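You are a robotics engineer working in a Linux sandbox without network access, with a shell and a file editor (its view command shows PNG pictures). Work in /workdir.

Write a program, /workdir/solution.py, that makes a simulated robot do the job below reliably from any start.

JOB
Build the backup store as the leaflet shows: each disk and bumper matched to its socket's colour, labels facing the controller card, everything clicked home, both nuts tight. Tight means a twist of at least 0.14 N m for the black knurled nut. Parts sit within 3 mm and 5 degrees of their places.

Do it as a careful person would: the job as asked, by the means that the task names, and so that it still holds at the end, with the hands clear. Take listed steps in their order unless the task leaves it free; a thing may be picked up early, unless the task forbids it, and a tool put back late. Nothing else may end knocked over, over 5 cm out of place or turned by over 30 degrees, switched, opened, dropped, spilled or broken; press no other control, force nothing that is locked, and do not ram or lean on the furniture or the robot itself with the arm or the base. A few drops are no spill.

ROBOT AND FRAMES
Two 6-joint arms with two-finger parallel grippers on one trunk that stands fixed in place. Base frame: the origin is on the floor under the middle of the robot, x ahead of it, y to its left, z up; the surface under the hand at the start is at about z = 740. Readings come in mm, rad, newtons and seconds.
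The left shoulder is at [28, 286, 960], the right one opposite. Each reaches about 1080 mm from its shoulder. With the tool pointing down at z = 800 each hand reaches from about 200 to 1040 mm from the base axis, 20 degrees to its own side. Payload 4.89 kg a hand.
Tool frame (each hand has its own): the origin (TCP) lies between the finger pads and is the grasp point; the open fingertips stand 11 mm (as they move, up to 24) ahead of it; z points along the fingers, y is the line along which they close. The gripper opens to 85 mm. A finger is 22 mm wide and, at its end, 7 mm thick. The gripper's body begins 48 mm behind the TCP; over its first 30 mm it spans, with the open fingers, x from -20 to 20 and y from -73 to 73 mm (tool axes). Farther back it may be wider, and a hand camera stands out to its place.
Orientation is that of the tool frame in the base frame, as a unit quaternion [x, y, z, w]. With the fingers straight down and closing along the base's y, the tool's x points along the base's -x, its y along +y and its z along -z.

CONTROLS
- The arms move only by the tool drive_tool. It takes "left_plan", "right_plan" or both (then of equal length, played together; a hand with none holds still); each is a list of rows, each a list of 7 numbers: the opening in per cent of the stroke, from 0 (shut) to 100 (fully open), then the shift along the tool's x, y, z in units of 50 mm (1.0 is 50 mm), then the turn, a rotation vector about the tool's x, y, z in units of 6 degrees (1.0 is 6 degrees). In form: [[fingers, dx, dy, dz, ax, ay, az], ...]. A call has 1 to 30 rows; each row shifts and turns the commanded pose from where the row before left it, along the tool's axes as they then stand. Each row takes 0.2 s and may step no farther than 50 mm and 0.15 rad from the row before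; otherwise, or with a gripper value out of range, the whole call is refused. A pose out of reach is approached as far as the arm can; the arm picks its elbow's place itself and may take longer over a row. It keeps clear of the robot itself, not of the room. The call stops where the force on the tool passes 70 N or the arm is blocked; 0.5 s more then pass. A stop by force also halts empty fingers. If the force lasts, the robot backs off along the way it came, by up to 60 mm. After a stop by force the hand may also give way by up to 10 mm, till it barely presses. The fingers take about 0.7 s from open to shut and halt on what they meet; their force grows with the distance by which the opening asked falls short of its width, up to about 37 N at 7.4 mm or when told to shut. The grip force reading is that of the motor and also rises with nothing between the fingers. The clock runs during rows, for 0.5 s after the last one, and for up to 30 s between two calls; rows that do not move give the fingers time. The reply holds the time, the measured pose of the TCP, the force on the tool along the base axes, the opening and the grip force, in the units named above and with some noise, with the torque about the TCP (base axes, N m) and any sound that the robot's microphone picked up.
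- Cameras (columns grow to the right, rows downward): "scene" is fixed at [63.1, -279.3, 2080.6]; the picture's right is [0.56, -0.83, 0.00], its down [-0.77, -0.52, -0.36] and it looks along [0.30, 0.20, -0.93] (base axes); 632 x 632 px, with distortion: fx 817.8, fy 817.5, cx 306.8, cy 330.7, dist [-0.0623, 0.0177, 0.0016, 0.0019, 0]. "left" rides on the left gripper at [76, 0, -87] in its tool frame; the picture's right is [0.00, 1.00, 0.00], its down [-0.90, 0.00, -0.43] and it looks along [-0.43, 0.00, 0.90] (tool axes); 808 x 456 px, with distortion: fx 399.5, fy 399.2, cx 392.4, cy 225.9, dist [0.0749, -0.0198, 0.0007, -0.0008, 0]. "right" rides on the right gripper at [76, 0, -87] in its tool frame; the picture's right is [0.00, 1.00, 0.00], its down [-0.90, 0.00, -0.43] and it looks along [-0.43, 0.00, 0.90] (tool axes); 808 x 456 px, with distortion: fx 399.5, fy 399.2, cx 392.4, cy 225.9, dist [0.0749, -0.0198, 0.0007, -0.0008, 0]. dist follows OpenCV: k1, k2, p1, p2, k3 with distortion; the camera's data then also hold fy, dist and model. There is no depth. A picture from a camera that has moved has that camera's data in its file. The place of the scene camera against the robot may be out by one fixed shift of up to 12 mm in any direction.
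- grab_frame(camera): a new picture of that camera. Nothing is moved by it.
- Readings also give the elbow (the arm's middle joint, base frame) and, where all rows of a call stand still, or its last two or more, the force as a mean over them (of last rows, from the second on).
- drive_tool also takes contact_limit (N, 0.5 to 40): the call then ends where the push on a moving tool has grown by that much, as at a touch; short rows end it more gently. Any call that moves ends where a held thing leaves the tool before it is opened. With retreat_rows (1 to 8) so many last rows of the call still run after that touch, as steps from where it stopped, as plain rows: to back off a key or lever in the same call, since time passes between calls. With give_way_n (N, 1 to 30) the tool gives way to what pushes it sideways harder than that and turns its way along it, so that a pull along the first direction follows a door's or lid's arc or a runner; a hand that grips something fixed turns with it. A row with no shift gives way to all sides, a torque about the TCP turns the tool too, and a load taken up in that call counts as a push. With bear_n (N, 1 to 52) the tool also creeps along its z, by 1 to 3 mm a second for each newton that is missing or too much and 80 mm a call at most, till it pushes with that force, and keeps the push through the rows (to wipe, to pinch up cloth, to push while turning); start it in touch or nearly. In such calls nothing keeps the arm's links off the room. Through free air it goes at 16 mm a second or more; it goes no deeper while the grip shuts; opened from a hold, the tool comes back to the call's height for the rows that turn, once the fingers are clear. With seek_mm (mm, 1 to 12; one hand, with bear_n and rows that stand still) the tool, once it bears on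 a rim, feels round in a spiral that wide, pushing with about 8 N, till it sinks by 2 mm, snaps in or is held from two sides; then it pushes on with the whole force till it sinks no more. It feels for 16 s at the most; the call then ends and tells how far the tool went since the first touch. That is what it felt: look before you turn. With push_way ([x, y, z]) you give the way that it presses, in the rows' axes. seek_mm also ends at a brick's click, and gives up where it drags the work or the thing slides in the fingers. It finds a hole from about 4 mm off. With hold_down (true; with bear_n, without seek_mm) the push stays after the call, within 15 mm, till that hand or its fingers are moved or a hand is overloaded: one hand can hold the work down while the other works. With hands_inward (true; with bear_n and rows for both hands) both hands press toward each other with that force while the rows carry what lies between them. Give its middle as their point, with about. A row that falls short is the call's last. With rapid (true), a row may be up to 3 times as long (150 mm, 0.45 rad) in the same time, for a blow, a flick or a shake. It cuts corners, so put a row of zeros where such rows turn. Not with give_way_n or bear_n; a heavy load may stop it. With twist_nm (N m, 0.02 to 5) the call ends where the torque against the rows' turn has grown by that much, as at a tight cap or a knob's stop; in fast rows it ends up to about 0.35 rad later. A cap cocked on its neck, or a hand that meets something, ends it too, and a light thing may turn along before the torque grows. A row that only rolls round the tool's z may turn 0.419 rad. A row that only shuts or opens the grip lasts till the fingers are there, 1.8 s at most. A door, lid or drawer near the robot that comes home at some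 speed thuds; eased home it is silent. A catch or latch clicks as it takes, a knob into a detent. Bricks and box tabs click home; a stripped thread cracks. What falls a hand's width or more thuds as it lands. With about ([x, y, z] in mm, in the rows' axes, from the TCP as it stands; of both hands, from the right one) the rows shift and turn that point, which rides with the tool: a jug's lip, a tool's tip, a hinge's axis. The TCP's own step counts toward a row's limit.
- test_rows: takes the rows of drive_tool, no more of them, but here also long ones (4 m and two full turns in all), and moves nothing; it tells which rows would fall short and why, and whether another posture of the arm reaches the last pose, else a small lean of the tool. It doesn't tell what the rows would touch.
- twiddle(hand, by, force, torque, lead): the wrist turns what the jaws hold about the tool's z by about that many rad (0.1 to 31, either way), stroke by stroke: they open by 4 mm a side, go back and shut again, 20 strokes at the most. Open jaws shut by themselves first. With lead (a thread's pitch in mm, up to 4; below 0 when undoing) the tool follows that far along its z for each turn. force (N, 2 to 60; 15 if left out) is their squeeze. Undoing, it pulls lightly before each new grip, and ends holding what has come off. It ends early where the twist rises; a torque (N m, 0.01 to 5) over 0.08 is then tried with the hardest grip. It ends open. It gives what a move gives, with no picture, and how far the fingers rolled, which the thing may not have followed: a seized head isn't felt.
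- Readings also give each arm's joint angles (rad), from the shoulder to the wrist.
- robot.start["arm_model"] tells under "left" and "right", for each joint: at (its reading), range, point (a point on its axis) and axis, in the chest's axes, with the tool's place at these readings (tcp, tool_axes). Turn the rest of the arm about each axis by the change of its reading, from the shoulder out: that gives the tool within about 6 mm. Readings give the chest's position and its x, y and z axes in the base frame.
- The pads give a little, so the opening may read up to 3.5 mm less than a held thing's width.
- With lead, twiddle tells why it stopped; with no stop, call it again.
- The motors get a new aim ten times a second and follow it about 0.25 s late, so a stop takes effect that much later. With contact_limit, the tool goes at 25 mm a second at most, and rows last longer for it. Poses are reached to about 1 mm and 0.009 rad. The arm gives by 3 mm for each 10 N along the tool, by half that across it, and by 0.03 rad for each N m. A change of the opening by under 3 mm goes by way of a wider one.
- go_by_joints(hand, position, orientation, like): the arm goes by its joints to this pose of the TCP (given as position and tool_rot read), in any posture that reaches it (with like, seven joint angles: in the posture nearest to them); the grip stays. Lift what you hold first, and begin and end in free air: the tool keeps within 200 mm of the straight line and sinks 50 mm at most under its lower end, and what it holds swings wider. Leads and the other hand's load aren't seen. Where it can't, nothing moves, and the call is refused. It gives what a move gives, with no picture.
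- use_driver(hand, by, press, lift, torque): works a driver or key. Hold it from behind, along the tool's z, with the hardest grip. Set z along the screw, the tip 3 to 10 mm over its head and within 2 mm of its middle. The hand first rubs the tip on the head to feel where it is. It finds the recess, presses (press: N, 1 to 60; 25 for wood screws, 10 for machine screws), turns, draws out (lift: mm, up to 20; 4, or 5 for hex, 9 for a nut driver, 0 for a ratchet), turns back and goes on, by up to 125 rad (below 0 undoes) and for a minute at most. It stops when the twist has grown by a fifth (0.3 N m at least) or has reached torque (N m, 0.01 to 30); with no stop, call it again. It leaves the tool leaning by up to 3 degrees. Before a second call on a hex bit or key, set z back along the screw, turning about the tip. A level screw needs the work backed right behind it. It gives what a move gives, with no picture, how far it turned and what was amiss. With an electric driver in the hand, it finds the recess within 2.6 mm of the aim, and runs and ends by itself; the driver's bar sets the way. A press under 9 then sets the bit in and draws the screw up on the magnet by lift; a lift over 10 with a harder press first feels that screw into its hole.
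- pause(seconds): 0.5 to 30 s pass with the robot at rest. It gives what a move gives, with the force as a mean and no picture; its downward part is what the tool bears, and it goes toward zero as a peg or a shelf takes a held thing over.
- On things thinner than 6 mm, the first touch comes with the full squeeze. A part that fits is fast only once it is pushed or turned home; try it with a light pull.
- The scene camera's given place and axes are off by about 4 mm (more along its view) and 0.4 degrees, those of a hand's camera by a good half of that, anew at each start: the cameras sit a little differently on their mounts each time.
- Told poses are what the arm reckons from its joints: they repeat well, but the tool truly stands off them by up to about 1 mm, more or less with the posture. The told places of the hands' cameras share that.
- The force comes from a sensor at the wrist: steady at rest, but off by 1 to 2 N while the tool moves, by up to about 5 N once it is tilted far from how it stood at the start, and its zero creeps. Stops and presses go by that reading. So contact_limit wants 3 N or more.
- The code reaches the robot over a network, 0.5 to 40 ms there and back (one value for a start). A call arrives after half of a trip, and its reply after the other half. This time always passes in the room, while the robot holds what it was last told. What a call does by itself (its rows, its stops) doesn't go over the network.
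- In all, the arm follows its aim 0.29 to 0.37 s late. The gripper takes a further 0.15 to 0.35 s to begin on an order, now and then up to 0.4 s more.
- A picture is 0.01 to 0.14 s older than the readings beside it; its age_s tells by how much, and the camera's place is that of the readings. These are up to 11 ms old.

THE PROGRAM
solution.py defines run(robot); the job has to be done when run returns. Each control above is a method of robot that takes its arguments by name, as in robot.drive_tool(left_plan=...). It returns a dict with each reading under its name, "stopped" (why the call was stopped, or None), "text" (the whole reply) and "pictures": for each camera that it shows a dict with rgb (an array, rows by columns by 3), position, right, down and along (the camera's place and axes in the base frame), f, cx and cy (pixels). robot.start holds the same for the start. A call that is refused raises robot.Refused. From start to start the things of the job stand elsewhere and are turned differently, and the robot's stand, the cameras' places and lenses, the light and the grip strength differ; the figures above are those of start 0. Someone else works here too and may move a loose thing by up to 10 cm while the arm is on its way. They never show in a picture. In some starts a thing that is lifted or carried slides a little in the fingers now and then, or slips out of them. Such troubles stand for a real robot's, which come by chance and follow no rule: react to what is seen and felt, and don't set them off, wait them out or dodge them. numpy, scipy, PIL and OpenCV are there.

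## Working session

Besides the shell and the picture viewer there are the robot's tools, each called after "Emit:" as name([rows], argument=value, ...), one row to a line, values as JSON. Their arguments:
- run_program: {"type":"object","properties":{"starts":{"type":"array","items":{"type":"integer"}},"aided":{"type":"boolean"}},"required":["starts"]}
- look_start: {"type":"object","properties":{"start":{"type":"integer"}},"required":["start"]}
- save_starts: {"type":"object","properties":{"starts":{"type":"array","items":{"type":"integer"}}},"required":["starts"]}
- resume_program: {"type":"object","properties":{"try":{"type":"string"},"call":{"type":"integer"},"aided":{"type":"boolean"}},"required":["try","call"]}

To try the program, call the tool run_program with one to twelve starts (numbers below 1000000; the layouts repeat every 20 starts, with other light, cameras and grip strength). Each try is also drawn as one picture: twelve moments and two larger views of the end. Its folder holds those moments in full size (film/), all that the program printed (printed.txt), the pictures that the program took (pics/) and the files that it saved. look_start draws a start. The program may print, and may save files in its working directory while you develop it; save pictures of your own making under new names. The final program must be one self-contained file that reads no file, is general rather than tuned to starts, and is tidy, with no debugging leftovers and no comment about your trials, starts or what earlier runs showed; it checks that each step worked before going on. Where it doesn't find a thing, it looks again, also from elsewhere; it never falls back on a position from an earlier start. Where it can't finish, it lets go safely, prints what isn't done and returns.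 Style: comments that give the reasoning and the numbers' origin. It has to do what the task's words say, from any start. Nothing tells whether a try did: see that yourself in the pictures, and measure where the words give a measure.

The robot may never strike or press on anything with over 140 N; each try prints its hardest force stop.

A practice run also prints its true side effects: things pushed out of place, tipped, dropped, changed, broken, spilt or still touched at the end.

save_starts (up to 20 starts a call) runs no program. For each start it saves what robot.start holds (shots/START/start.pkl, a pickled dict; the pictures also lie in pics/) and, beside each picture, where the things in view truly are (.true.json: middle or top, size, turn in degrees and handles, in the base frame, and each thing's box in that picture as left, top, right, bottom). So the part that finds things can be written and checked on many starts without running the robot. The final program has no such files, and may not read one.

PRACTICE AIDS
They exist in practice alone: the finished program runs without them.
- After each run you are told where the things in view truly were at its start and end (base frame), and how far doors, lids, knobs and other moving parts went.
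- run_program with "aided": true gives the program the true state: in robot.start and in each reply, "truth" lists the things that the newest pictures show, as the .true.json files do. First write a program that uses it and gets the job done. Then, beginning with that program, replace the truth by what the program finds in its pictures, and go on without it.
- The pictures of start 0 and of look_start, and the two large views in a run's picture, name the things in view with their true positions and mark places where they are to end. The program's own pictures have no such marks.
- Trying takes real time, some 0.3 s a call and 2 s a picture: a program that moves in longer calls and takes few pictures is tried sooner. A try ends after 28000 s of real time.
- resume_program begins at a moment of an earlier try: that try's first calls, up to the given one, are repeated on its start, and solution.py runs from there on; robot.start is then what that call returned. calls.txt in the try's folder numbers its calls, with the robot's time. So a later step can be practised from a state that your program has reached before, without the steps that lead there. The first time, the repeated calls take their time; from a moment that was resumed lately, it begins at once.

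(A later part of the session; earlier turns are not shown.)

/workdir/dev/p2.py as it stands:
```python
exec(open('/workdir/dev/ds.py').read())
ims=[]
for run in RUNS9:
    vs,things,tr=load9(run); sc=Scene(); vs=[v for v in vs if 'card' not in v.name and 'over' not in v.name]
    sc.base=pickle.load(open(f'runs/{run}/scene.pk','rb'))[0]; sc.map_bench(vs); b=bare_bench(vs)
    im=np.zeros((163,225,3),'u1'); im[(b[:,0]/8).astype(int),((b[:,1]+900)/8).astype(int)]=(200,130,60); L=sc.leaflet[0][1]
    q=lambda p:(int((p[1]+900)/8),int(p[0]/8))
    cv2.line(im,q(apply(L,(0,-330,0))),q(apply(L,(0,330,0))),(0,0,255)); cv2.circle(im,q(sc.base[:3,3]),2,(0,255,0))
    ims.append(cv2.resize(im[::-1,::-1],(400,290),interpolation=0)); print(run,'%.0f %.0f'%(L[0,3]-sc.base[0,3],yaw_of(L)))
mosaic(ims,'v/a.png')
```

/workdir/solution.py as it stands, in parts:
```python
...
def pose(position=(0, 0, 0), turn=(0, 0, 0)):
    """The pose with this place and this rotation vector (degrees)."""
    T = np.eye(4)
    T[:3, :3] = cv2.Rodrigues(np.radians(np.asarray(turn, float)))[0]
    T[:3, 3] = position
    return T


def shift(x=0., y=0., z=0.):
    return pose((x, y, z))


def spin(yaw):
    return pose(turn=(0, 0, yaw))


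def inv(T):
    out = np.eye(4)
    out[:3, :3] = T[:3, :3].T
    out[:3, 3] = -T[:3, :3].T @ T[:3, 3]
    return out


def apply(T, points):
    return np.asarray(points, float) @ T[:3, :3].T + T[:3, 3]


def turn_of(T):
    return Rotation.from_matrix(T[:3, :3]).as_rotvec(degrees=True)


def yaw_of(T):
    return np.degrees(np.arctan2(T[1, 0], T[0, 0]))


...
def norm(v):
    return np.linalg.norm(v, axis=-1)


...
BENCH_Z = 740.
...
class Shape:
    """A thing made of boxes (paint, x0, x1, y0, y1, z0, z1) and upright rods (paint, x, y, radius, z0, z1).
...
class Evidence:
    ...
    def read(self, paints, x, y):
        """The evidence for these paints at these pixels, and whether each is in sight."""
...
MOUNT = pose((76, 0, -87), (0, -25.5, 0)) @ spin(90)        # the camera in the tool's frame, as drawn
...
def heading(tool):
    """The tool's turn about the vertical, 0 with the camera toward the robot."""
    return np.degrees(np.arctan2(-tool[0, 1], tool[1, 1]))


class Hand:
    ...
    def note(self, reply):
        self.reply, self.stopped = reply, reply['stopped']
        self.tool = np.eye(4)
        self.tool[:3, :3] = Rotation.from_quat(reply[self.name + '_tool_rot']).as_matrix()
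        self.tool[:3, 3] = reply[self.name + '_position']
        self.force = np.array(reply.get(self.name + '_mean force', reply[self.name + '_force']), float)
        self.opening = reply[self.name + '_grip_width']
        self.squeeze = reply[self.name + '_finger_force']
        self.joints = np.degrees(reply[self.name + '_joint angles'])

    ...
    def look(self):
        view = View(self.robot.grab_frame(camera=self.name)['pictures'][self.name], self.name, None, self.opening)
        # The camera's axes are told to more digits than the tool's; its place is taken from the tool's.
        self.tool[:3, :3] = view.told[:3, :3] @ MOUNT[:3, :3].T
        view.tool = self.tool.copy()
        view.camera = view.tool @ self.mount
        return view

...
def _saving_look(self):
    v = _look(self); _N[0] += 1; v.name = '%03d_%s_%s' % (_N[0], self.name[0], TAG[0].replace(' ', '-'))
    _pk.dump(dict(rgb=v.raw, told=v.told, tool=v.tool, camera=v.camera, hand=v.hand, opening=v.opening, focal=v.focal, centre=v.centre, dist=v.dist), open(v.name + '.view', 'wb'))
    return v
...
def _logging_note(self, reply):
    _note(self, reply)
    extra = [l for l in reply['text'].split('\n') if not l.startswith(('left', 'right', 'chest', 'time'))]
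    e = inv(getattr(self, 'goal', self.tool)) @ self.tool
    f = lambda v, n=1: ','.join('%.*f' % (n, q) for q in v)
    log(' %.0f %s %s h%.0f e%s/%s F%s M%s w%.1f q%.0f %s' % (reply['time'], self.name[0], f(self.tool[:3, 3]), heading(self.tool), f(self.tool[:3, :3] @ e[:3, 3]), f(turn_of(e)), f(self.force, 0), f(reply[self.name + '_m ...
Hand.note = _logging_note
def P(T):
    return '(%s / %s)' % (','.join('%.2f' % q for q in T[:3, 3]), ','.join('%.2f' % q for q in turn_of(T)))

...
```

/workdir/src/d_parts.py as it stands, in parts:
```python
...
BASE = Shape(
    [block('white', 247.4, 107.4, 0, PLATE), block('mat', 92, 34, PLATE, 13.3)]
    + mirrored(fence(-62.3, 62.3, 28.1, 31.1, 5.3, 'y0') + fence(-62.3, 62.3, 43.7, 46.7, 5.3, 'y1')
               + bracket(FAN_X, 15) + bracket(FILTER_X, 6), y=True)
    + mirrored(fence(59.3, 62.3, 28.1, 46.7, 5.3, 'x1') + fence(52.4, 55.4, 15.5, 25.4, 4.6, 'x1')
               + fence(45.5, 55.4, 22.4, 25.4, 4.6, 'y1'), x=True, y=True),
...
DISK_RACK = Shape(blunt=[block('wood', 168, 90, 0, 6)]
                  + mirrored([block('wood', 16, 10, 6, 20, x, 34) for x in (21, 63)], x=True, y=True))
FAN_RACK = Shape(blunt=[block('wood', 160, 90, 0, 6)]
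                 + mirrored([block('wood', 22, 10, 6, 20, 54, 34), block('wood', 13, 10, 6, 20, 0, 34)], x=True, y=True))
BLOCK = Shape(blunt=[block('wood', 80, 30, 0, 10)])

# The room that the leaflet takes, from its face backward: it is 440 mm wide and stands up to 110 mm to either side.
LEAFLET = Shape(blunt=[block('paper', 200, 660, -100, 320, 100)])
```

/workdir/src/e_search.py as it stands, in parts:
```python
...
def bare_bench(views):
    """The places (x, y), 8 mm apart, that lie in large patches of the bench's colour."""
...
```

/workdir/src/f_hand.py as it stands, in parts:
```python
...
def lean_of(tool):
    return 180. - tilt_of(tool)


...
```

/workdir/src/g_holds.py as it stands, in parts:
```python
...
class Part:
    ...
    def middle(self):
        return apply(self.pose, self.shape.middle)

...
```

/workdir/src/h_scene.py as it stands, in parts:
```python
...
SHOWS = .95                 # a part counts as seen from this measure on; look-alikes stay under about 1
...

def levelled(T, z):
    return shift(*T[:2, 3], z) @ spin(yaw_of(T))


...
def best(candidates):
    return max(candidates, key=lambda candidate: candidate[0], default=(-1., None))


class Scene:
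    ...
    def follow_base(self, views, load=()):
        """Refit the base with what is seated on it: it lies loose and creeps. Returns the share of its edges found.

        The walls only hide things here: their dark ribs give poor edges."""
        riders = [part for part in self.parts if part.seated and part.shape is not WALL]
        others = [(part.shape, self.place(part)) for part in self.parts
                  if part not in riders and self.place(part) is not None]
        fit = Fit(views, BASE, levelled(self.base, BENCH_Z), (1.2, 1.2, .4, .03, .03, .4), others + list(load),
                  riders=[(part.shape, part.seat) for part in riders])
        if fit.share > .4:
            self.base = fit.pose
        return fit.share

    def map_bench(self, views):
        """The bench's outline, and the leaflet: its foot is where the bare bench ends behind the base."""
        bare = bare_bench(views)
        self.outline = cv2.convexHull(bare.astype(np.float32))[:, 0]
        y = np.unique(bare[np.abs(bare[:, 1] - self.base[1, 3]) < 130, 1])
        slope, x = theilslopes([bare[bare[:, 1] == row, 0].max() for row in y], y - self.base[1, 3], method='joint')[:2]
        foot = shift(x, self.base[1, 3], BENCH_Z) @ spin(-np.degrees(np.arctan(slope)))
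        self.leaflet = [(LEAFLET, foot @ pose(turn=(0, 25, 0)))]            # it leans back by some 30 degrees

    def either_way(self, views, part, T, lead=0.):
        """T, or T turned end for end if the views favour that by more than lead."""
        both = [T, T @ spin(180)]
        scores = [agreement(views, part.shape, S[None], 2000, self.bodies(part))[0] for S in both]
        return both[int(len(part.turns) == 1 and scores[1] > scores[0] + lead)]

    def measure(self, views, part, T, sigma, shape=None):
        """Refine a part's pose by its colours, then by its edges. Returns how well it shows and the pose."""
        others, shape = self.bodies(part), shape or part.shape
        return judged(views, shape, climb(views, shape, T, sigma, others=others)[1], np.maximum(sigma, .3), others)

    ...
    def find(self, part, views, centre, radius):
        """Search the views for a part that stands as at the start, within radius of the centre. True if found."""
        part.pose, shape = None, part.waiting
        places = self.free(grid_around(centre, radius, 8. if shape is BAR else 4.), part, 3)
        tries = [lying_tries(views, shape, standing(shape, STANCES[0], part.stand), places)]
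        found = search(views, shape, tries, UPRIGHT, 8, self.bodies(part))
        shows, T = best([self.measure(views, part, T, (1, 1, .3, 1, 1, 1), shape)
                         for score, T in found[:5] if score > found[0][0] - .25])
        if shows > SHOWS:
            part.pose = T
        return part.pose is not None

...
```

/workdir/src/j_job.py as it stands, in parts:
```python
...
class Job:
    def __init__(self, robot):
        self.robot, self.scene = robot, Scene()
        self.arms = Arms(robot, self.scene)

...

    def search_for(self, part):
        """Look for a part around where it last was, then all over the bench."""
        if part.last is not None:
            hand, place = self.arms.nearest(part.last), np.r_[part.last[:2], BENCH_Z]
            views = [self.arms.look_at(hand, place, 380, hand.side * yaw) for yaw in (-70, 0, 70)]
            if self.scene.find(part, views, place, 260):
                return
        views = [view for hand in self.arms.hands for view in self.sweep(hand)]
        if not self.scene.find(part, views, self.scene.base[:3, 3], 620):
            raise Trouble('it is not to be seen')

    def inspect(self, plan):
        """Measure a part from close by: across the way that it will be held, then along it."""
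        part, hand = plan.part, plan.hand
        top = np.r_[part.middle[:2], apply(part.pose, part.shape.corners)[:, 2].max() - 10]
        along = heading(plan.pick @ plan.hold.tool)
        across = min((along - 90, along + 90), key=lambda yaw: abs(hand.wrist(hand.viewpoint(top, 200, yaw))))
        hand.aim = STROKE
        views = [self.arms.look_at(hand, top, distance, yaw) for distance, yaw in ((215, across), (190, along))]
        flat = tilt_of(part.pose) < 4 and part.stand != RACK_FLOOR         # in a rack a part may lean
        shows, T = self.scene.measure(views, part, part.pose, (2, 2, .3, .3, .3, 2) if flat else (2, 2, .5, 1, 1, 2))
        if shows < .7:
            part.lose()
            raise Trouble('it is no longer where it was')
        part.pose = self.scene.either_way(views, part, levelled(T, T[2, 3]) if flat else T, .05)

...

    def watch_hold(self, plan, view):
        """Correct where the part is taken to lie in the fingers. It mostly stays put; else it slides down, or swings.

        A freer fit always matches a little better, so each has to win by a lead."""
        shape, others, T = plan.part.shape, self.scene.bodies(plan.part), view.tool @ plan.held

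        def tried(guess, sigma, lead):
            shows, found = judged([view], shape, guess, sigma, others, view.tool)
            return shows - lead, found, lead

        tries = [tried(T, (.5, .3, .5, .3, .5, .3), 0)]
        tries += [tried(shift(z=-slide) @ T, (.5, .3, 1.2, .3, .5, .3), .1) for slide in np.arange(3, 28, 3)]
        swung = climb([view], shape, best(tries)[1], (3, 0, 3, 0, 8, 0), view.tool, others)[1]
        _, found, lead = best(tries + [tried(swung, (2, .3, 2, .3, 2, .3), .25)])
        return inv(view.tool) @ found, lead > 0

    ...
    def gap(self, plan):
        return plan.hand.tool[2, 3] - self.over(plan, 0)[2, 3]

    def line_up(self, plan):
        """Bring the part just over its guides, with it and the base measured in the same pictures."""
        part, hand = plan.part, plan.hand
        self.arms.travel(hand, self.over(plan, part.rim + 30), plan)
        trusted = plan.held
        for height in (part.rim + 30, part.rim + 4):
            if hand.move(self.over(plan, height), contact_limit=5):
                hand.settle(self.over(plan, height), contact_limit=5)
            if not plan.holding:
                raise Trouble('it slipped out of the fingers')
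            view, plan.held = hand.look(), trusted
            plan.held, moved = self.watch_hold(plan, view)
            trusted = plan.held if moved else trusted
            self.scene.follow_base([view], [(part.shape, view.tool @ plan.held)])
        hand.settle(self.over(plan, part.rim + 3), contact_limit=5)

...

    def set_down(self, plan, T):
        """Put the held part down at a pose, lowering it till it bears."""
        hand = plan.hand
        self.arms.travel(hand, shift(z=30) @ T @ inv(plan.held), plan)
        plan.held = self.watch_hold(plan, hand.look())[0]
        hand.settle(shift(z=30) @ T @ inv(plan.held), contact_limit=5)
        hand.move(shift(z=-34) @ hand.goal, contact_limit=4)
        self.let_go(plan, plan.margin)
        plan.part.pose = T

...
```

View /workdir/v/a.png

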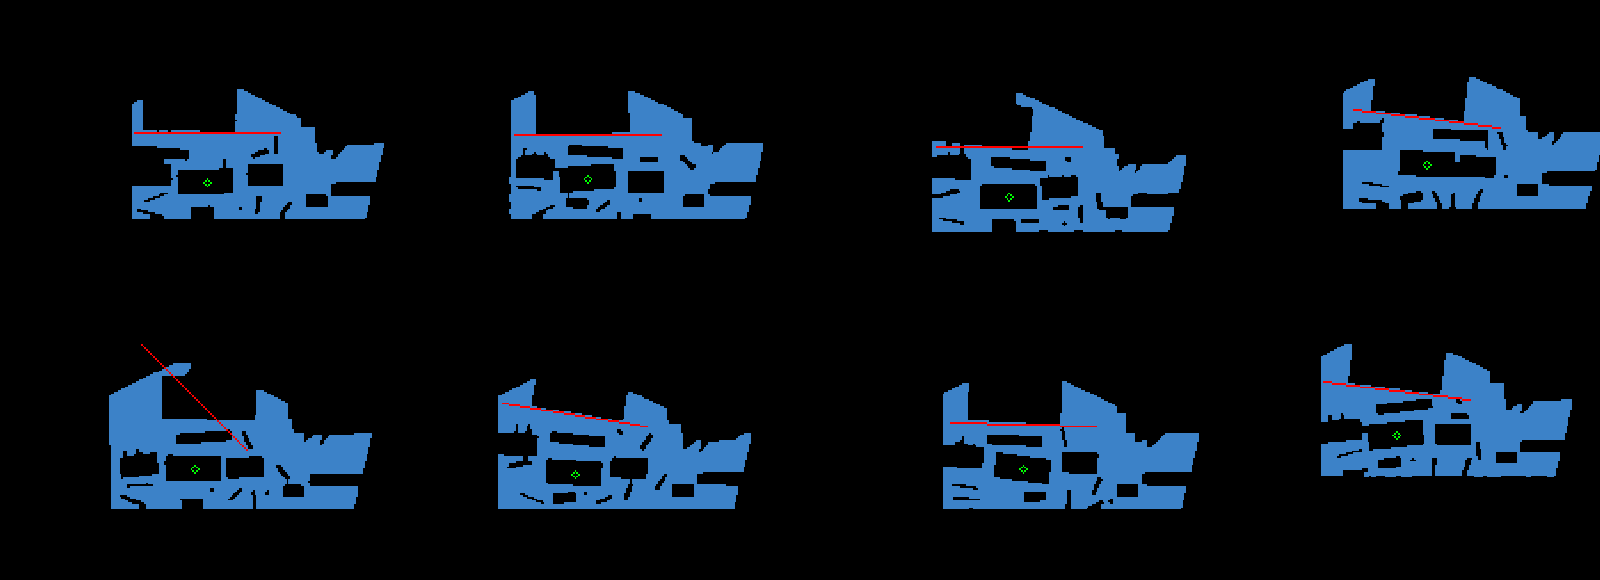

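```bash
cd /workdir; python3 - <<'E'
def sub(f,a,b):
    s=open(f).read(); assert a in s,(f,a); open(f,'w').write(s.replace(a,b))
s=open('src/d_parts.py').read(); open('src/d_parts.py','w').write(s[:s.index('\n# The room that the leaflet')])
s=open('src/h_scene.py').read(); i=s.index('    def map_bench'); j=s.index('    def either_way')
s=s[:i]+'''    def map_bench(self, views):
        """The bench's outline, and the room that the leaflet takes: it hides the bench from some 200 mm behind the base."""
        bare = bare_bench(views)
        self.outline = cv2.convexHull(bare.astype(np.float32))[:, 0]
        x, y = (bare - self.base[:2, 3]).T
        rows = np.unique(y[np.abs(y) < 120])
        slope, far = theilslopes([x[(y == row) & (x < 350)].max(initial=0) for row in rows], rows, method='joint')[:2]
        foot = shift(*self.base[:2, 3] + (far, 0), BENCH_Z) @ spin(-np.degrees(np.arctan(slope)))
        x, y, _ = apply(inv(foot), np.c_[bare, 0 * x]).T
        beside = np.r_[y[(x > 25) & (x < 60) & (np.abs(y) > 60)], -400, 400]
        slab = Shape(blunt=[('paper', 0, 200, beside[beside < 0].max(), beside[beside > 0].min(), -100, 320)])
        self.leaflet = [(slab, foot @ pose(turn=(0, 25, 0)))]               # it leans back by some 30 degrees

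'''+s[j:]
s=s.replace('''        shows, T = best([self.measure(views, part, T, (1, 1, .3, 1, 1, 1), shape)
                         for score, T in found[:5] if score > found[0][0] - .25])
        if shows > SHOWS:
            part.pose = T
''','''        shows, T = best([self.measure(views, part, T, (1, 1, .3, 1, 1, 1), shape)
                         for score, T in found[:5] if score > found[0][0] - .25])
        if shows > SHOWS:
            part.pose = levelled(T @ shift(*shape.middle) @ inv(pose(turn=(0, 0, 0))), BENCH_Z + part.stand) @ shift(*-shape.middle[:2])
''').replace("levelled(T @ shift(*shape.middle) @ inv(pose(turn=(0, 0, 0))), BENCH_Z + part.stand) @ shift(*-shape.middle[:2])","levelled(shape, T, BENCH_Z + part.stand)")
s=s.replace('''def levelled(T, z):
    return shift(*T[:2, 3], z) @ spin(yaw_of(T))
''','''def levelled(shape, T, z):
    """T set upright with its foot at the height z; the shape's middle, which is the best measured, stays put."""
    return shift(*apply(T, shape.middle)[:2], z) @ spin(yaw_of(T)) @ shift(*-shape.middle[:2])
''').replace('levelled(self.base, BENCH_Z)','levelled(BASE, self.base, BENCH_Z)')
open('src/h_scene.py','w').write(s)
sub('src/j_job.py','levelled(T, T[2, 3])','levelled(part.shape, T, T[2, 3])')
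E
cat > dev/rec.py <<'E'


# ---- development only: log and save what the hands see
import pickle as _pk, time as _time, traceback as _tb, builtins as _bi
np.set_printoptions(precision=2, suppress=True, linewidth=200)
_N, TAG, _LOG, TRUTH, _JOB, _QUIET = [0], [''], open('log.txt', 'w'), [[]], [None], [0]
def log(*a):
    _bi.print(*a, file=_LOG); _LOG.flush()
def print(*a):
    log('PRINT', *a); _bi.print(*a)
def P(T):
    return 'None' if T is None else '(%s / %s)' % (','.join('%.1f' % q for q in T[:3, 3]), ','.join('%.1f' % q for q in turn_of(T)))
class Spy:
    def __init__(self, robot): self.r = robot; self.start = robot.start; self.Refused = robot.Refused; self.n = 0
    def __getattr__(self, name):
        def call(**k):
            self.n += 1; reply = getattr(self.r, name)(**k)
            if name == 'grab_frame': TRUTH[0] = reply.get('truth', [])
            return reply
        return call
def true_of(part, near):
    c = [t for t in TRUTH[0] if part.name.split()[0] in t['name'] and part.name.split()[-1] in t['name'] and 'rack' not in t['name'] and 'block' not in t['name']]
    return min(c, key=lambda t: norm(np.array(t['centre']) - near)) if c else None
def true_err(part, T):
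    m = apply(T, part.shape.middle); t = true_of(part, m)
    return 'true %s dyaw %.0f tilt %s' % ((np.array(t['centre']) - m).round(1), (t['yaw'] - yaw_of(T) + 90) % 180 - 90, t['tilt']) if t else 'true -'
def wrapm(cls, name):
    def deco(f):
        old = getattr(cls, name)
        setattr(cls, name, lambda *a, **k: f(old, *a, **k))
    return deco
def state():
    sc = _JOB[0].scene
    return dict(base=sc.base, outline=sc.outline, parts=[(p.name, p.pose, p.seated, p.last) for p in sc.parts],
                stands=[([DISK_RACK, FAN_RACK, BLOCK].index(s), T) for s, T in sc.stands], leaflet=[(s.bounds, T) for s, T in sc.leaflet],
                mounts=[h.mount for h in _JOB[0].arms.hands], goals=[h.goal for h in _JOB[0].arms.hands], aims=[h.aim for h in _JOB[0].arms.hands])
_PLAN = [None]
@wrapm(Hand, 'look')
def _(old, self):
    v = old(self); _N[0] += 1; v.name = '%03d_%s_%s' % (_N[0], self.name[0], TAG[0].replace(' ', '-'))
    pl = _PLAN[0]
    _pk.dump(dict(rgb=v.raw, told=v.told, tool=v.tool, camera=v.camera, hand=v.hand, opening=v.opening, focal=v.focal, centre=v.centre, dist=v.dist, truth=TRUTH[0], state=state(),
                  plan=pl and dict(part=_JOB[0].scene.parts.index(pl.part), held=pl.held, nominal=inv(pl.hold.tool), pick=pl.pick, put=pl.put)), open(v.name + '.view', 'wb'))
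    log('  look', v.name, 'call', self.robot.n)
    return v
@wrapm(Hand, 'note')
def _(old, self, reply):
    old(self, reply)
    extra = [l for l in reply['text'].split('\n') if not l.startswith(('left', 'right', 'chest', 'time'))]
    e = inv(getattr(self, 'goal', self.tool)) @ self.tool
    f = lambda v, n=1: ','.join('%.*f' % (n, q) for q in v)
    log(' %.0f %s %s h%.0f e%s/%s F%s M%s w%.1f q%.0f %s' % (reply['time'], self.name[0], f(self.tool[:3, 3]), heading(self.tool), f(self.tool[:3, :3] @ e[:3, 3]), f(turn_of(e)), f(self.force, 0), f(reply[self.name + '_moment'], 2), self.opening, reply[self.name + '_finger_force'], ' | '.join(extra).replace("the force on the tool changed by as much as was asked; the commanded pose now lies on the row's line, as far along as the tool got", 'TOUCH').replace('; the commanded pose is now the measured one', '')))
_judged, _J = judged, []
def judged(*a, **k):
    r = _judged(*a, **k); _J.append(r); return r
def tagged(name):
    @wrapm(Job, name)
    def _(old, self, x=None, *a, **k):
        part = getattr(x, 'part', x); before = TAG[0]
        if isinstance(x, Plan): _PLAN[0] = x
        TAG[0] = (part.name + '_' if isinstance(part, Part) else '') + name.replace('_', ''); _J.clear(); t0 = _time.process_time()
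        if name == 'attempt': log('==', part.name, 'call', self.robot.n); _pk.dump(state(), open('state_%04d.pk' % self.robot.n, 'wb'))
        try: r = old(self, *([] if x is None else [x]), *a, **k); return r
        finally:
            TAG[0] = before
            if name == 'survey': log('SURVEY cpu %.0f' % (_time.process_time() - t0), 'missing', [p.name for p in self.scene.parts if p.pose is None], 'base', P(self.scene.base), [P(inv(MOUNT) @ h.mount) for h in self.arms.hands])
            if name == 'inspect': log('INSPECT', part.name, ['%.2f' % j[0] for j in _J], 'moved', P(inv(x.pick) @ part.pose) if part.pose is not None else '', true_err(part, part.pose if part.pose is not None else x.pick))
            if name == 'take': log('TAKE', part.name, x.hand.name, 'w%.0f cost %.1f lean %.0f m%d' % (x.hold.width, x.hold.cost, lean_of(x.pick @ x.hold.tool), x.margin), ['%.2f' % j[0] for j in _J], 'opening %.1f' % x.hand.opening)
            if name == 'search_for': log('SEARCH cpu %.0f' % (_time.process_time() - t0), part.name, ['%.2f' % j[0] for j in _J], P(part.pose), true_err(part, part.pose) if part.pose is not None else true_of(part, np.zeros(3)))
            if name == 'confirm': S = self.scene.base @ x.put; log('CONFIRM', part.name, ['%.2f %s' % (j[0], P(inv(S) @ j[1])) for j in _J], true_err(part, S), part.seated)
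for _n in ('survey', 'search_for', 'inspect', 'take', 'line_up', 'confirm', 'set_down', 'attempt'): tagged(_n)
@wrapm(Job, 'watch_hold')
def _(old, self, plan, view):
    _J.clear(); held, moved = old(self, plan, view)
    log('HOLD', plan.part.name, 'moved' if moved else 'same', P(held @ plan.hold.tool), '%.2f slid %.2f swung %.2f' % (_J[0][0], max(j[0] for j in _J[1:-1]), _J[-1][0]), true_err(plan.part, view.tool @ held))
    return held, moved
@wrapm(Scene, 'follow_base')
def _(old, self, *a, **k):
    B = self.base; share = old(self, *a, **k); log('BASE %.2f' % share, P(inv(B) @ self.base)); return share
@wrapm(Hand, 'drive')
def _(old, self, poses, **k):
    if 'seek_mm' in k: log('SEEK at gap %.1f' % _JOB[0].gap(_PLAN[0]))
    return old(self, poses, **k)
@wrapm(Job, 'push')
def _(old, self, plan, seek):
    r = old(self, plan, seek); log('PUSH', plan.part.name, r, 'gap %.1f' % self.gap(plan), 'click' * plan.hand.clicked); return r
@wrapm(Job, 'tighten')
def _(old, self, plan):
    r = old(self, plan); log('TIGHTEN', r, 'gap %.1f' % self.gap(plan)); return r
@wrapm(Job, '__init__')
def _(old, self, robot):
    _JOB[0] = self; old(self, Spy(robot))
_run = run
def run(robot):
    try: _run(robot)
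    except Exception:
        print(_tb.format_exc())
    log('END cpu %.0f' % _time.process_time())
E
cat > dev/mk.sh <<'E'
#!/bin/bash
# mk.sh [extra.py] : development build
cd /workdir; cat src/[a-z]_*.py dev/rec.py "$@" > solution.py; python3 -m py_compile solution.py
E
sed -i 's/\[a-j\]\*/[a-z]_*/' dev/dv.py; python3 dev/p2.py; dev/mk.sh; python3 -m pyflakes solution.py 2>&1 | head
```

```text
009_start0 219 0
009_start12 196 0
010_start13 215 -4
010_start15 209 -7
010_start16 222 0
010_start17 267 -9
010_start19 203 -2
010_start5 205 -7
python3.13: No module named pyflakes
```

Emit:
run_program(starts=[0,2], aided=true)

```text
start 0: the program ran to its end; ended at 1296 s after 697 calls; force stops 0; side effects: none; picture: runs/011_start0/film.png
truly, at the start (base frame, mm): drive store base middle [484.0, -30.0, 814.0], turned -89.0 degrees; case fan middle [513.0, -241.0, 781.0], turned -90.0 degrees; white dust filter middle [513.0, -295.0, 790.0], turned -90.0 degrees; top bar middle [613.0, 171.0, 753.0], turned 86.0 degrees; drive backplane middle [354.0, -13.0, 754.0], turned -87.0 degrees; grooved wall middle [346.0, 228.0, 771.0], turned -103.0 degrees; grooved wall middle [414.0, 197.0, 771.0], turned -71.0 degrees; red controller card middle [513.0, -353.0, 786.0], turned -90.0 degrees; red banded hard disk middle [513.0, 232.0, 796.0], turned -88.0 degrees; green banded hard disk middle [516.0, 148.0, 796.0], turned -88.0 degrees; blue banded hard disk middle [512.0, 273.0, 796.0], turned -88.0 degrees; yellow banded hard disk middle [514.0, 190.0, 796.0], turned -88.0 degrees; red bumper middle [383.0, -264.0, 747.0], turned -98.0 degrees; green bumper middle [646.0, -344.0, 747.0], turned -89.0 degrees; blue bumper middle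 [607.0, -272.0, 747.0], turned -161.0 degrees; yellow bumper middle [364.0, -388.0, 747.0], turned -127.0 degrees
truly, at the end (base frame, mm): drive store base middle [483.0, -30.0, 814.0], turned -89.0 degrees; case fan middle [482.0, 48.0, 787.0], turned -89.0 degrees; white dust filter middle [481.0, 68.0, 796.0], turned -89.0 degrees; top bar middle [483.0, -30.0, 884.0], turned 91.0 degrees; drive backplane middle [483.0, -30.0, 758.0], turned -89.0 degrees; grooved wall middle [521.0, -30.0, 783.0], turned -89.0 degrees; grooved wall middle [446.0, -31.0, 783.0], turned -89.0 degrees; red controller card middle [485.0, -114.0, 792.0], turned -90.0 degrees; red banded hard disk middle [482.0, 12.0, 813.0], turned -89.0 degrees; green banded hard disk middle [483.0, -16.0, 813.0], turned -89.0 degrees; blue banded hard disk middle [484.0, -44.0, 813.0], turned -89.0 degrees; yellow banded hard disk middle [484.0, -72.0, 813.0], turned -89.0 degrees; red bumper middle [482.0, 12.0, 864.0], turned -89.0 degrees; green bumper middle [483.0, -16.0, 864.0], turned -89.0 degrees; blue bumper middle [484.0, -44.0, 864.0], turned -89.0 degrees; yellow bumper middle [484.0, -72.0, 864.0], turned -89.0 degrees
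nut: it does not come tight
nut: there is no way to take hold of it
nut: there is no way to take hold of it
nut: there is no way to take hold of it
nut: there is no way to take hold of it
Not done: nut, nut

start 2: the program ran to its end; ended at 1617 s after 887 calls; force stops 0; side effects: none; picture: runs/011_start2/film.png
truly, at the start (base frame, mm): drive store base middle [470.0, -50.0, 814.0], turned -89.0 degrees; case fan middle [513.0, -241.0, 781.0], turned -90.0 degrees; white dust filter middle [513.0, -295.0, 790.0], turned -90.0 degrees; top bar middle [642.0, -79.0, 753.0], turned 92.0 degrees; drive backplane middle [345.0, -23.0, 754.0], turned -87.0 degrees; grooved wall middle [356.0, 240.0, 771.0], turned -92.0 degrees; grooved wall middle [387.0, 201.0, 771.0], turned -91.0 degrees; red controller card middle [513.0, -353.0, 786.0], turned -90.0 degrees; red banded hard disk middle [496.0, 230.0, 796.0], turned -88.0 degrees; green banded hard disk middle [500.0, 146.0, 796.0], turned -88.0 degrees; blue banded hard disk middle [495.0, 272.0, 796.0], turned -88.0 degrees; yellow banded hard disk middle [498.0, 188.0, 796.0], turned -88.0 degrees; red bumper middle [361.0, -398.0, 747.0], turned 55.0 degrees; green bumper middle [603.0, -445.0, 747.0], turned 131.0 degrees; blue bumper middle [371.0, -318.0, 747.0], turned -32.0 degrees; yellow bumper middle [409.0, -222.0, 747.0], turned 125.0 degrees
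truly, at the end (base frame, mm): drive store base middle [533.0, -183.0, 814.0], turned -145.0 degrees; case fan middle [597.0, -139.0, 787.0], turned -145.0 degrees; white dust filter middle [614.0, -127.0, 796.0], turned -145.0 degrees; top bar middle [694.0, -89.0, 753.0], turned 87.0 degrees; drive backplane middle [533.0, -183.0, 758.0], turned -145.0 degrees; grooved wall middle [554.0, -214.0, 783.0], turned -145.0 degrees; grooved wall middle [512.0, -152.0, 784.0], turned -145.0 degrees; red controller card middle [464.0, -230.0, 792.0], turned -146.0 degrees; red banded hard disk middle [568.0, -159.0, 814.0], turned -145.0 degrees; green banded hard disk middle [544.0, -175.0, 813.0], turned -145.0 degrees; blue banded hard disk middle [660.0, -298.0, 745.0], turned 37.0 degrees; yellow banded hard disk middle [498.0, -207.0, 813.0], turned -145.0 degrees; red bumper middle [361.0, -398.0, 747.0], turned 55.0 degrees; green bumper middle [546.0, -376.0, 754.0], turned -34.0 degrees; blue bumper middle [556.0, -387.0, 753.0], turned 128.0 degrees; yellow bumper middle [557.0, -327.0, 752.0], turned -161.0 degrees
yellow bumper: it does not go home
yellow bumper: it is no longer where it was
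green bumper: it does not go home
green bumper: it is no longer where it was
green bumper: it does not go home
green bumper: it is no longer where it was
green bumper: it does not go home
Not done: green bumper, red bumper, bar, nut, nut
```

```bash
cd /workdir; cat > dev/lg.sh <<'E'
#!/bin/bash
# lg.sh run : the log without plain moves
grep -E '^[A-Z=]|heard|stopped|Trace' /workdir/runs/$1/log.txt | grep -v '^ .*TOUCH$' | cut -c1-${2:-170}
E
chmod +x dev/lg.sh; dev/lg.sh 011_start0 | grep -v '^ ' | head -150
```

```text
SURVEY cpu 96 missing [] base (484.4,-29.7,740.2 / 0.1,-0.0,-88.8) ['(-0.5,3.0,-1.5 / -0.1,0.0,-0.2)', '(-0.3,-0.0,0.5 / -0.2,-0.1,0.0)']
== backplane call 44
INSPECT backplane ['1.58'] moved (-0.0,-0.2,0.1 / 0.0,0.0,0.0) true [ 0.6 -0.1 -0.4] dyaw 0 tilt 0
TAKE backplane right w37 cost 1.5 lean 0 m7 ['1.35'] opening 37.1
HOLD backplane same (-0.1,0.1,-0.9 / -0.1,0.0,0.2) 1.01 slid 0.24 swung 0.46 true [ 0.3 -0.3 -1. ] dyaw 0 tilt 0
BASE 0.70 (0.2,0.1,0.0 / -0.1,-0.0,0.0)
HOLD backplane same (-0.0,0.2,-0.9 / 0.1,-0.0,0.2) 1.24 slid 0.34 swung 0.78 true [ 0.1 -0.3 -0.9] dyaw 0 tilt 1
BASE 0.52 (-0.2,0.1,0.1 / -0.0,-0.0,0.0)
PUSH backplane True gap 0.9 click
BASE 0.77 (0.0,-0.3,-0.1 / 0.0,0.0,0.0)
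CONFIRM backplane ['1.63 (0.0,-0.1,1.1 / -0.2,-0.0,0.2)', '1.63 (0.0,-0.2,1.2 / -0.3,-0.0,0.2)'] true [-0.2 -0.2 -0.1] dyaw -0 tilt 0 True
== wall call 80
INSPECT wall ['1.48'] moved (0.2,0.6,0.3 / 0.0,0.0,-0.0) true [-0.9  0.1 -0.3] dyaw 0 tilt 0
TAKE wall left w12 cost 0.0 lean 0 m7 ['1.10'] opening 11.6
HOLD wall same (0.1,0.2,-0.8 / 0.1,0.3,-0.0) 0.85 slid 0.83 swung 0.65 true [-0.7  0.5 -0.7] dyaw -0 tilt 0
BASE 0.79 (0.9,0.3,0.4 / -0.0,-0.0,-0.1)
HOLD wall same (0.1,0.2,-0.9 / 0.1,0.3,0.0) 0.76 slid 0.76 swung 0.68 true [-0.7  0.4 -0.5] dyaw -0 tilt 0
BASE 0.73 (0.0,-0.1,-0.1 / 0.0,0.0,-0.0)
SEEK at gap 5.6
PUSH wall True gap 0.2 click
BASE 0.87 (0.1,0.0,0.0 / -0.0,0.0,-0.0)
CONFIRM wall ['0.92 (-0.3,0.6,0.0 / 0.1,0.0,-0.8)', '1.14 (-1.9,-3.5,0.9 / -3.7,2.9,-0.2)'] true [ 0.1  0.  -0.6] dyaw -0 tilt 0 True
== wall call 119
INSPECT wall ['1.50'] moved (-0.2,-0.0,0.6 / 0.0,0.0,0.0) true [-0.2 -0.5 -0.6] dyaw 0 tilt 0
TAKE wall left w12 cost 0.0 lean 0 m7 ['1.12'] opening 11.6
HOLD wall same (-0.2,0.2,-0.1 / 0.2,0.4,0.1) 0.82 slid 0.74 swung 0.64 true [-0.1  0.6 -0.5] dyaw -0 tilt 0
BASE 0.87 (-0.0,-0.1,0.2 / -0.0,-0.0,0.1)
HOLD wall same (0.0,0.2,-0.3 / 0.2,1.0,0.0) 0.82 slid 0.80 swung 0.70 true [-0.7 -0.7 -1.4] dyaw 0 tilt 0
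BASE 0.80 (-0.0,0.2,0.2 / 0.0,0.0,0.1)
SEEK at gap 5.2
PUSH wall True gap 0.1 click
BASE 0.87 (-0.2,-0.1,-0.3 / 0.0,0.0,-0.1)
CONFIRM wall ['0.86 (-0.3,1.3,0.3 / 1.3,-0.1,-0.0)', '1.09 (-4.2,3.6,-0.0 / 3.8,5.0,0.3)'] true [-0.1  0.2 -0.6] dyaw -0 tilt 0 True
== fan call 155
INSPECT fan ['1.53'] moved (1.0,0.0,0.4 / 0.1,-0.6,-0.1) true [ 0.1  0.3 -0.2] dyaw -0 tilt 0
TAKE fan right w70 cost 0.0 lean 1 m7 ['1.30'] opening 70.0
HOLD fan same (-0.5,0.1,-0.7 / 0.1,-0.4,0.1) 1.40 slid 0.67 swung 1.38 true [-0.2 -0.1 -0.7] dyaw -0 tilt 1
BASE 0.65 (-1.0,-0.2,-0.6 / -0.0,-0.0,0.3)
HOLD fan same (-0.6,0.0,-0.7 / 0.0,-0.3,0.1) 1.36 slid 0.60 swung 1.37 true [ 0.  -0.2 -0.6] dyaw -0 tilt 0
BASE 0.61 (0.3,0.1,0.1 / 0.0,0.0,0.1)
PUSH fan True gap 0.9 
BASE 0.78 (0.2,-0.2,0.3 / 0.0,0.0,-0.2)
CONFIRM fan ['1.44 (0.2,-0.2,-0.2 / 0.1,-0.6,-0.2)', '1.32 (1.5,1.1,-0.1 / 1.6,-1.7,-1.1)'] true [-0.3  0.1 -0.2] dyaw -0 tilt 0 True
== filter call 190
INSPECT filter ['1.52'] moved (-0.3,0.2,0.8 / 0.2,0.3,0.2) true [-0.  -0.3 -0.8] dyaw -0 tilt 0
TAKE filter right w24 cost 0.5 lean 0 m7 ['1.18'] opening 24.1
HOLD filter same (-0.4,0.1,0.7 / 0.1,0.1,-0.1) 1.25 slid 1.10 swung 1.25 true [ 0.6 -0.4  0.2] dyaw -1 tilt 0
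BASE 0.56 (0.3,0.1,0.0 / -0.0,0.0,0.0)
HOLD filter same (0.3,0.2,0.3 / 0.2,-0.9,0.0) 1.10 slid 0.80 swung 1.12 true [ 0.7 -0.3 -0.4] dyaw -0 tilt 0
BASE 0.62 (-0.1,-0.2,1.2 / -0.0,-0.0,-0.1)
PUSH filter True gap -0.8 
BASE 0.73 (0.3,0.0,0.1 / -0.0,-0.0,-0.0)
CONFIRM filter ['1.19 (-0.7,0.5,-0.6 / 0.1,0.3,0.2)', '1.15 (-0.3,0.4,-1.4 / 0.0,-0.3,0.2)'] true [ 0.   0.5 -1.6] dyaw -0 tilt 0 True
== card call 227
INSPECT card ['1.29'] moved (-0.4,-0.7,0.1 / 0.2,1.1,1.1) true [ 0.3 -0.2 -0. ] dyaw -1 tilt 1
TAKE card right w56 cost 0.0 lean 1 m7 ['1.04'] opening 56.1
HOLD card same (-0.3,0.1,0.8 / 0.2,0.0,-0.2) 0.82 slid 0.65 swung 0.70 true [-0.  -0.7  0.2] dyaw -1 tilt 1
BASE 0.68 (0.1,-0.2,-0.6 / -0.0,0.1,-0.1)
HOLD card same (-0.2,0.1,0.8 / 0.2,-0.3,0.1) 0.99 slid 0.85 swung 0.75 true [ 0.3 -1.2 -0.1] dyaw -2 tilt 1
BASE 0.53 (0.1,-0.0,0.5 / 0.0,-0.0,-0.0)
SEEK at gap 3.2
PUSH card True gap -1.7 click
BASE 0.80 (-0.2,0.0,-0.1 / 0.0,0.0,-0.1)
CONFIRM card ['1.12 (-1.6,0.0,-0.9 / 0.0,1.1,-0.6)', '1.12 (-1.8,0.0,-1.8 / 0.0,0.9,-0.7)'] true [-0.5 -0.5 -1.4] dyaw -1 tilt 0 True
== yellow disk call 264
INSPECT yellow disk ['1.19'] moved (1.9,0.7,0.2 / 0.1,-0.3,0.0) true [-0.7  0.8  0.1] dyaw 0 tilt 0
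TAKE yellow disk left w70 cost 0.0 lean 0 m7 ['0.85'] opening 70.0
HOLD yellow disk same (-0.6,0.3,-0.1 / 0.3,0.1,0.1) 1.29 slid 1.29 swung 0.62 true [-0.7  0.5 -0.9] dyaw -0 tilt 0
BASE 0.75 (0.0,0.3,-0.6 / -0.0,-0.0,-0.1)
HOLD yellow disk same (-0.6,0.2,-0.1 / 0.3,0.2,0.0) 1.30 slid 1.30 swung 0.42 true [-0.6  1.  -0.4] dyaw -0 tilt 0
BASE 0.71 (-0.1,-0.3,0.3 / 0.0,-0.0,0.3)
PUSH yellow disk True gap -0.5 click
BASE 0.81 (0.3,0.3,-0.6 / 0.0,0.0,-0.3)
CONFIRM yellow disk ['1.31 (0.7,0.2,-0.5 / -0.0,-0.4,0.2)', '1.32 (0.9,0.2,-1.1 / -0.1,-0.3,0.2)'] true [ 0.1  0.8 -0.4] dyaw 0 tilt 0 True
== blue disk call 300
INSPECT blue disk ['1.42'] moved (-0.7,0.5,0.7 / 0.1,-0.3,0.5) true [ 0.  -0.1 -0.4] dyaw 0 tilt 0
TAKE blue disk left w70 cost 0.0 lean 0 m7 ['1.35'] opening 70.0
HOLD blue disk same (-0.4,0.3,-0.5 / 0.3,-0.3,-0.3) 1.25 slid 0.67 swung 1.25 true [ 0.1  0.3 -1.1] dyaw -0 tilt 0
BASE 0.74 (-0.2,-0.2,0.6 / -0.0,-0.0,-0.0)
HOLD blue disk same (-0.5,0.3,-0.4 / 0.3,-0.2,-0.3) 1.27 slid 1.26 swung 1.28 true [-0.6  0.  -1. ] dyaw 0 tilt 0
BASE 0.69 (-0.1,-0.1,-0.7 / -0.0,0.0,-0.1)
PUSH blue disk True gap 0.5 click
BASE 0.82 (-0.1,0.1,-0.1 / -0.0,-0.0,0.1)
CONFIRM blue disk ['1.35 (0.6,0.1,-0.3 / 0.0,-0.2,0.1)', '1.33 (0.8,0.1,-0.5 / 0.0,-0.2,0.1)'] true [-0.4  0.3 -0.3] dyaw 0 tilt 0 True
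== green disk call 337
INSPECT green disk ['1.38'] moved (0.9,0.2,0.7 / -0.0,-0.3,0.1) true [ 0.1  0.8 -0.5] dyaw 0 tilt 0
TAKE green disk left w70 cost 0.0 lean 0 m7 ['1.40'] opening 70.0
HOLD green disk same (0.2,0.2,0.2 / -0.2,0.0,-0.2) 1.28 slid 1.26 swung 1.29 true [-0.2 -0.1 -0.7] dyaw -0 tilt 1
BASE 0.77 (0.2,-0.0,0.4 / 0.0,0.0,-0.0)
HOLD green disk same (-0.2,0.2,0.4 / -0.2,0.5,-0.2) 1.27 slid 1.27 swung 1.26 true [-0.7  0.3 -0.5] dyaw 0 tilt 0
BASE 0.69 (0.1,0.1,-0.1 / -0.0,-0.0,-0.0)
PUSH green disk True gap 0.0 click
BASE 0.74 (0.0,0.1,-0.3 / 0.0,0.0,0.0)
CONFIRM green disk ['1.39 (0.2,-0.1,-0.5 / 0.0,0.1,-0.1)', '1.39 (0.2,-0.1,-0.7 / 0.0,0.2,-0.1)'] true [-0.1  0.6 -0.3] dyaw 0 tilt 0 True
== red disk call 372
INSPECT red disk ['1.41'] moved (1.9,0.6,0.4 / 0.1,-0.3,-0.1) true [-0.5  0.9 -0.1] dyaw 0 tilt 0
TAKE red disk left w70 cost 0.0 lean 0 m7 ['1.32'] opening 70.0
HOLD red disk same (0.1,0.2,-0.1 / 0.0,0.1,0.0) 1.27 slid 1.28 swung 1.29 true [-0.5  0.5 -0.6] dyaw 1 tilt 1
BASE 0.64 (0.1,0.0,-0.4 / 0.0,0.0,0.1)
HOLD red disk same (0.0,0.2,0.0 / 0.0,0.2,0.1) 1.31 slid 1.33 swung 1.31 true [ 0.1  0.1 -1.1] dyaw 0 tilt 0
BASE 0.59 (0.0,-0.1,0.7 / -0.0,-0.0,0.0)
PUSH red disk True gap -0.1 click
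BASE 0.75 (-0.0,0.2,-0.4 / 0.0,0.0,-0.2)
CONFIRM red disk ['1.36 (-0.2,-0.4,-0.6 / -0.0,0.3,0.2)', '1.37 (-0.1,-0.4,-0.8 / -0.0,0.3,0.2)'] true [-0.8  0.8 -0.1] dyaw 0 tilt 0 True
== yellow bumper call 406
INSPECT yellow bumper ['1.61'] moved (-0.4,-0.5,-0.2 / 0.0,0.0,0.0) true [ 0.5 -0.6  0.3] dyaw 0 tilt 0
TAKE yellow bumper right w76 cost 0.9 lean 0 m7 ['1.29'] opening 76.2
HOLD yellow bumper moved (-5.8,0.0,5.6 / 0.3,3.4,-0.3) 1.24 slid 0.76 swung 1.54 true [ 0.1 -6.   6. ] dyaw -0 tilt 1
BASE 0.71 (-1.0,-0.7,-0.4 / -0.0,0.1,0.3)
HOLD yellow bumper same (-6.2,0.0,6.2 / 0.3,3.4,-0.5) 1.31 slid 0.71 swung 1.40 true [ 0.2 -6.4  5.9] dyaw -0 tilt 3
BASE 0.64 (0.1,0.3,0.4 / 0.0,-0.0,-0.1)
SEEK at gap -0.8
PUSH yellow bumper False gap -1.4 
HOLD yellow bumper same (-5.9,0.0,5.8 / 0.2,2.8,-0.3) 1.60 slid 0.96 swung 1.33 true [-0.2 -6.1  5.7] dyaw -1 tilt 4
BASE 0.70 (0.0,-0.1,0.2 / -0.0,0.0,-0.0)
HOLD yellow bumper same (-6.2,-0.1,6.2 / 0.2,2.6,-0.3) 1.31 slid 0.67 swung 1.36 true [-0.4 -6.4  5.8] dyaw -0 tilt 4
BASE 0.65 (0.0,0.0,0.1 / 0.0,-0.0,-0.0)
SEEK at gap -1.3
PUSH yellow bumper True gap -6.9 click
BASE 0.81 (0.0,-0.0,-0.4 / -0.0,-0.0,-0.0)
CONFIRM yellow bumper ['1.50 (0.1,0.1,-0.1 / 0.0,0.5,0.1)', '1.46 (-0.1,-0.0,-0.2 / -1.5,1.2,0.9)'] true [ 0.4  0.  -0.1] dyaw -0 tilt 0 True
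== blue bumper call 466
INSPECT blue bumper ['1.55'] moved (-0.2,0.1,-0.3 / 0.0,0.0,-0.0) true [-0.5 -0.9  0.5] dyaw -0 tilt 0
TAKE blue bumper right w76 cost 0.9 lean 0 m7 ['0.77'] opening 76.2
HOLD blue bumper moved (0.5,-0.0,0.3 / 0.0,-0.9,-0.0) 1.10 slid 1.26 swung 1.25 true [ 0.  -0.9  0.4] dyaw 0 tilt 1
BASE 0.69 (0.1,0.1,0.3 / -0.0,0.1,0.0)
HOLD blue bumper same (0.4,-0.0,0.4 / 0.0,-0.8,0.0) 1.10 slid 0.69 swung 0.96 true [-0.2 -0.4  1. ] dyaw 0 tilt 1
BASE 0.59 (-0.1,-0.3,-0.2 / -0.0,0.0,0.1)
PUSH blue bumper True gap -0.7 click
BASE 0.81 (-0.0,0.1,0.3 / 0.0,-0.0,-0.2)
CONFIRM blue bumper ['1.41 (-0.1,0.0,-0.1 / -0.1,-0.8,0.3)', '1.36 (0.4,-0.0,-0.3 / 0.1,-2.4,0.5)'] true [-0.   0.1 -0.5] dyaw -0 tilt 0 True
== green bumper call 503
INSPECT green bumper ['1.54'] moved (0.2,0.1,-0.0 / 0.0,0.0,0.1) true [-0.  -0.5  0.2] dyaw -0 tilt 0
TAKE green bumper right w76 cost 0.9 lean 0 m7 ['1.39'] opening 76.2
HOLD green bumper same (0.6,0.0,-0.1 / 0.2,-0.7,-0.1) 1.22 slid 1.19 swung 1.33 true [-0.1 -0.5  0.8] dyaw 0 tilt 0
BASE 0.78 (0.1,-0.1,-0.4 / -0.0,-0.0,0.2)
HOLD green bumper same (0.3,-0.0,-0.2 / -0.3,-0.5,0.4) 0.88 slid 0.50 swung 1.10 true [-0.2 -0.2  0.6] dyaw 0 tilt 1
BASE 0.68 (0.1,0.0,0.2 / -0.0,0.0,0.0)
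PUSH green bumper True gap -0.7 click
BASE 0.86 (-0.1,0.1,0.2 / 0.0,0.0,-0.2)
CONFIRM green bumper ['1.41 (0.0,-0.1,-0.1 / 0.2,0.7,0.4)', '1.31 (-0.2,-0.1,-0.2 / 0.4,1.6,0.3)'] true [ 0.4  0.2 -0.5] dyaw -0 tilt 0 True
== red bumper call 540
INSPECT red bumper ['1.64'] moved (0.0,-0.1,-0.2 / 0.0,0.0,-0.1) true [0.5 0.3 0.4] dyaw 0 tilt 0
TAKE red bumper right w76 cost 0.9 lean 0 m7 ['1.35'] opening 76.2
HOLD red bumper same (0.3,0.0,0.3 / 0.1,0.0,-0.1) 1.15 slid 0.68 swung 1.30 true [ 0.2  0.3 -0.6] dyaw -0 tilt 0
BASE 0.74 (0.1,-0.1,-0.4 / -0.0,-0.1,0.2)
HOLD red bumper same (0.3,0.0,0.3 / 0.1,-0.0,-0.0) 1.05 slid 0.43 swung 1.28 true [-0.2 -0.2 -0.5] dyaw -0 tilt 1
BASE 0.61 (-0.0,0.1,-0.2 / 0.0,-0.0,0.1)
PUSH red bumper True gap 0.3 click
BASE 0.76 (0.1,0.2,0.7 / 0.0,0.1,-0.2)
```

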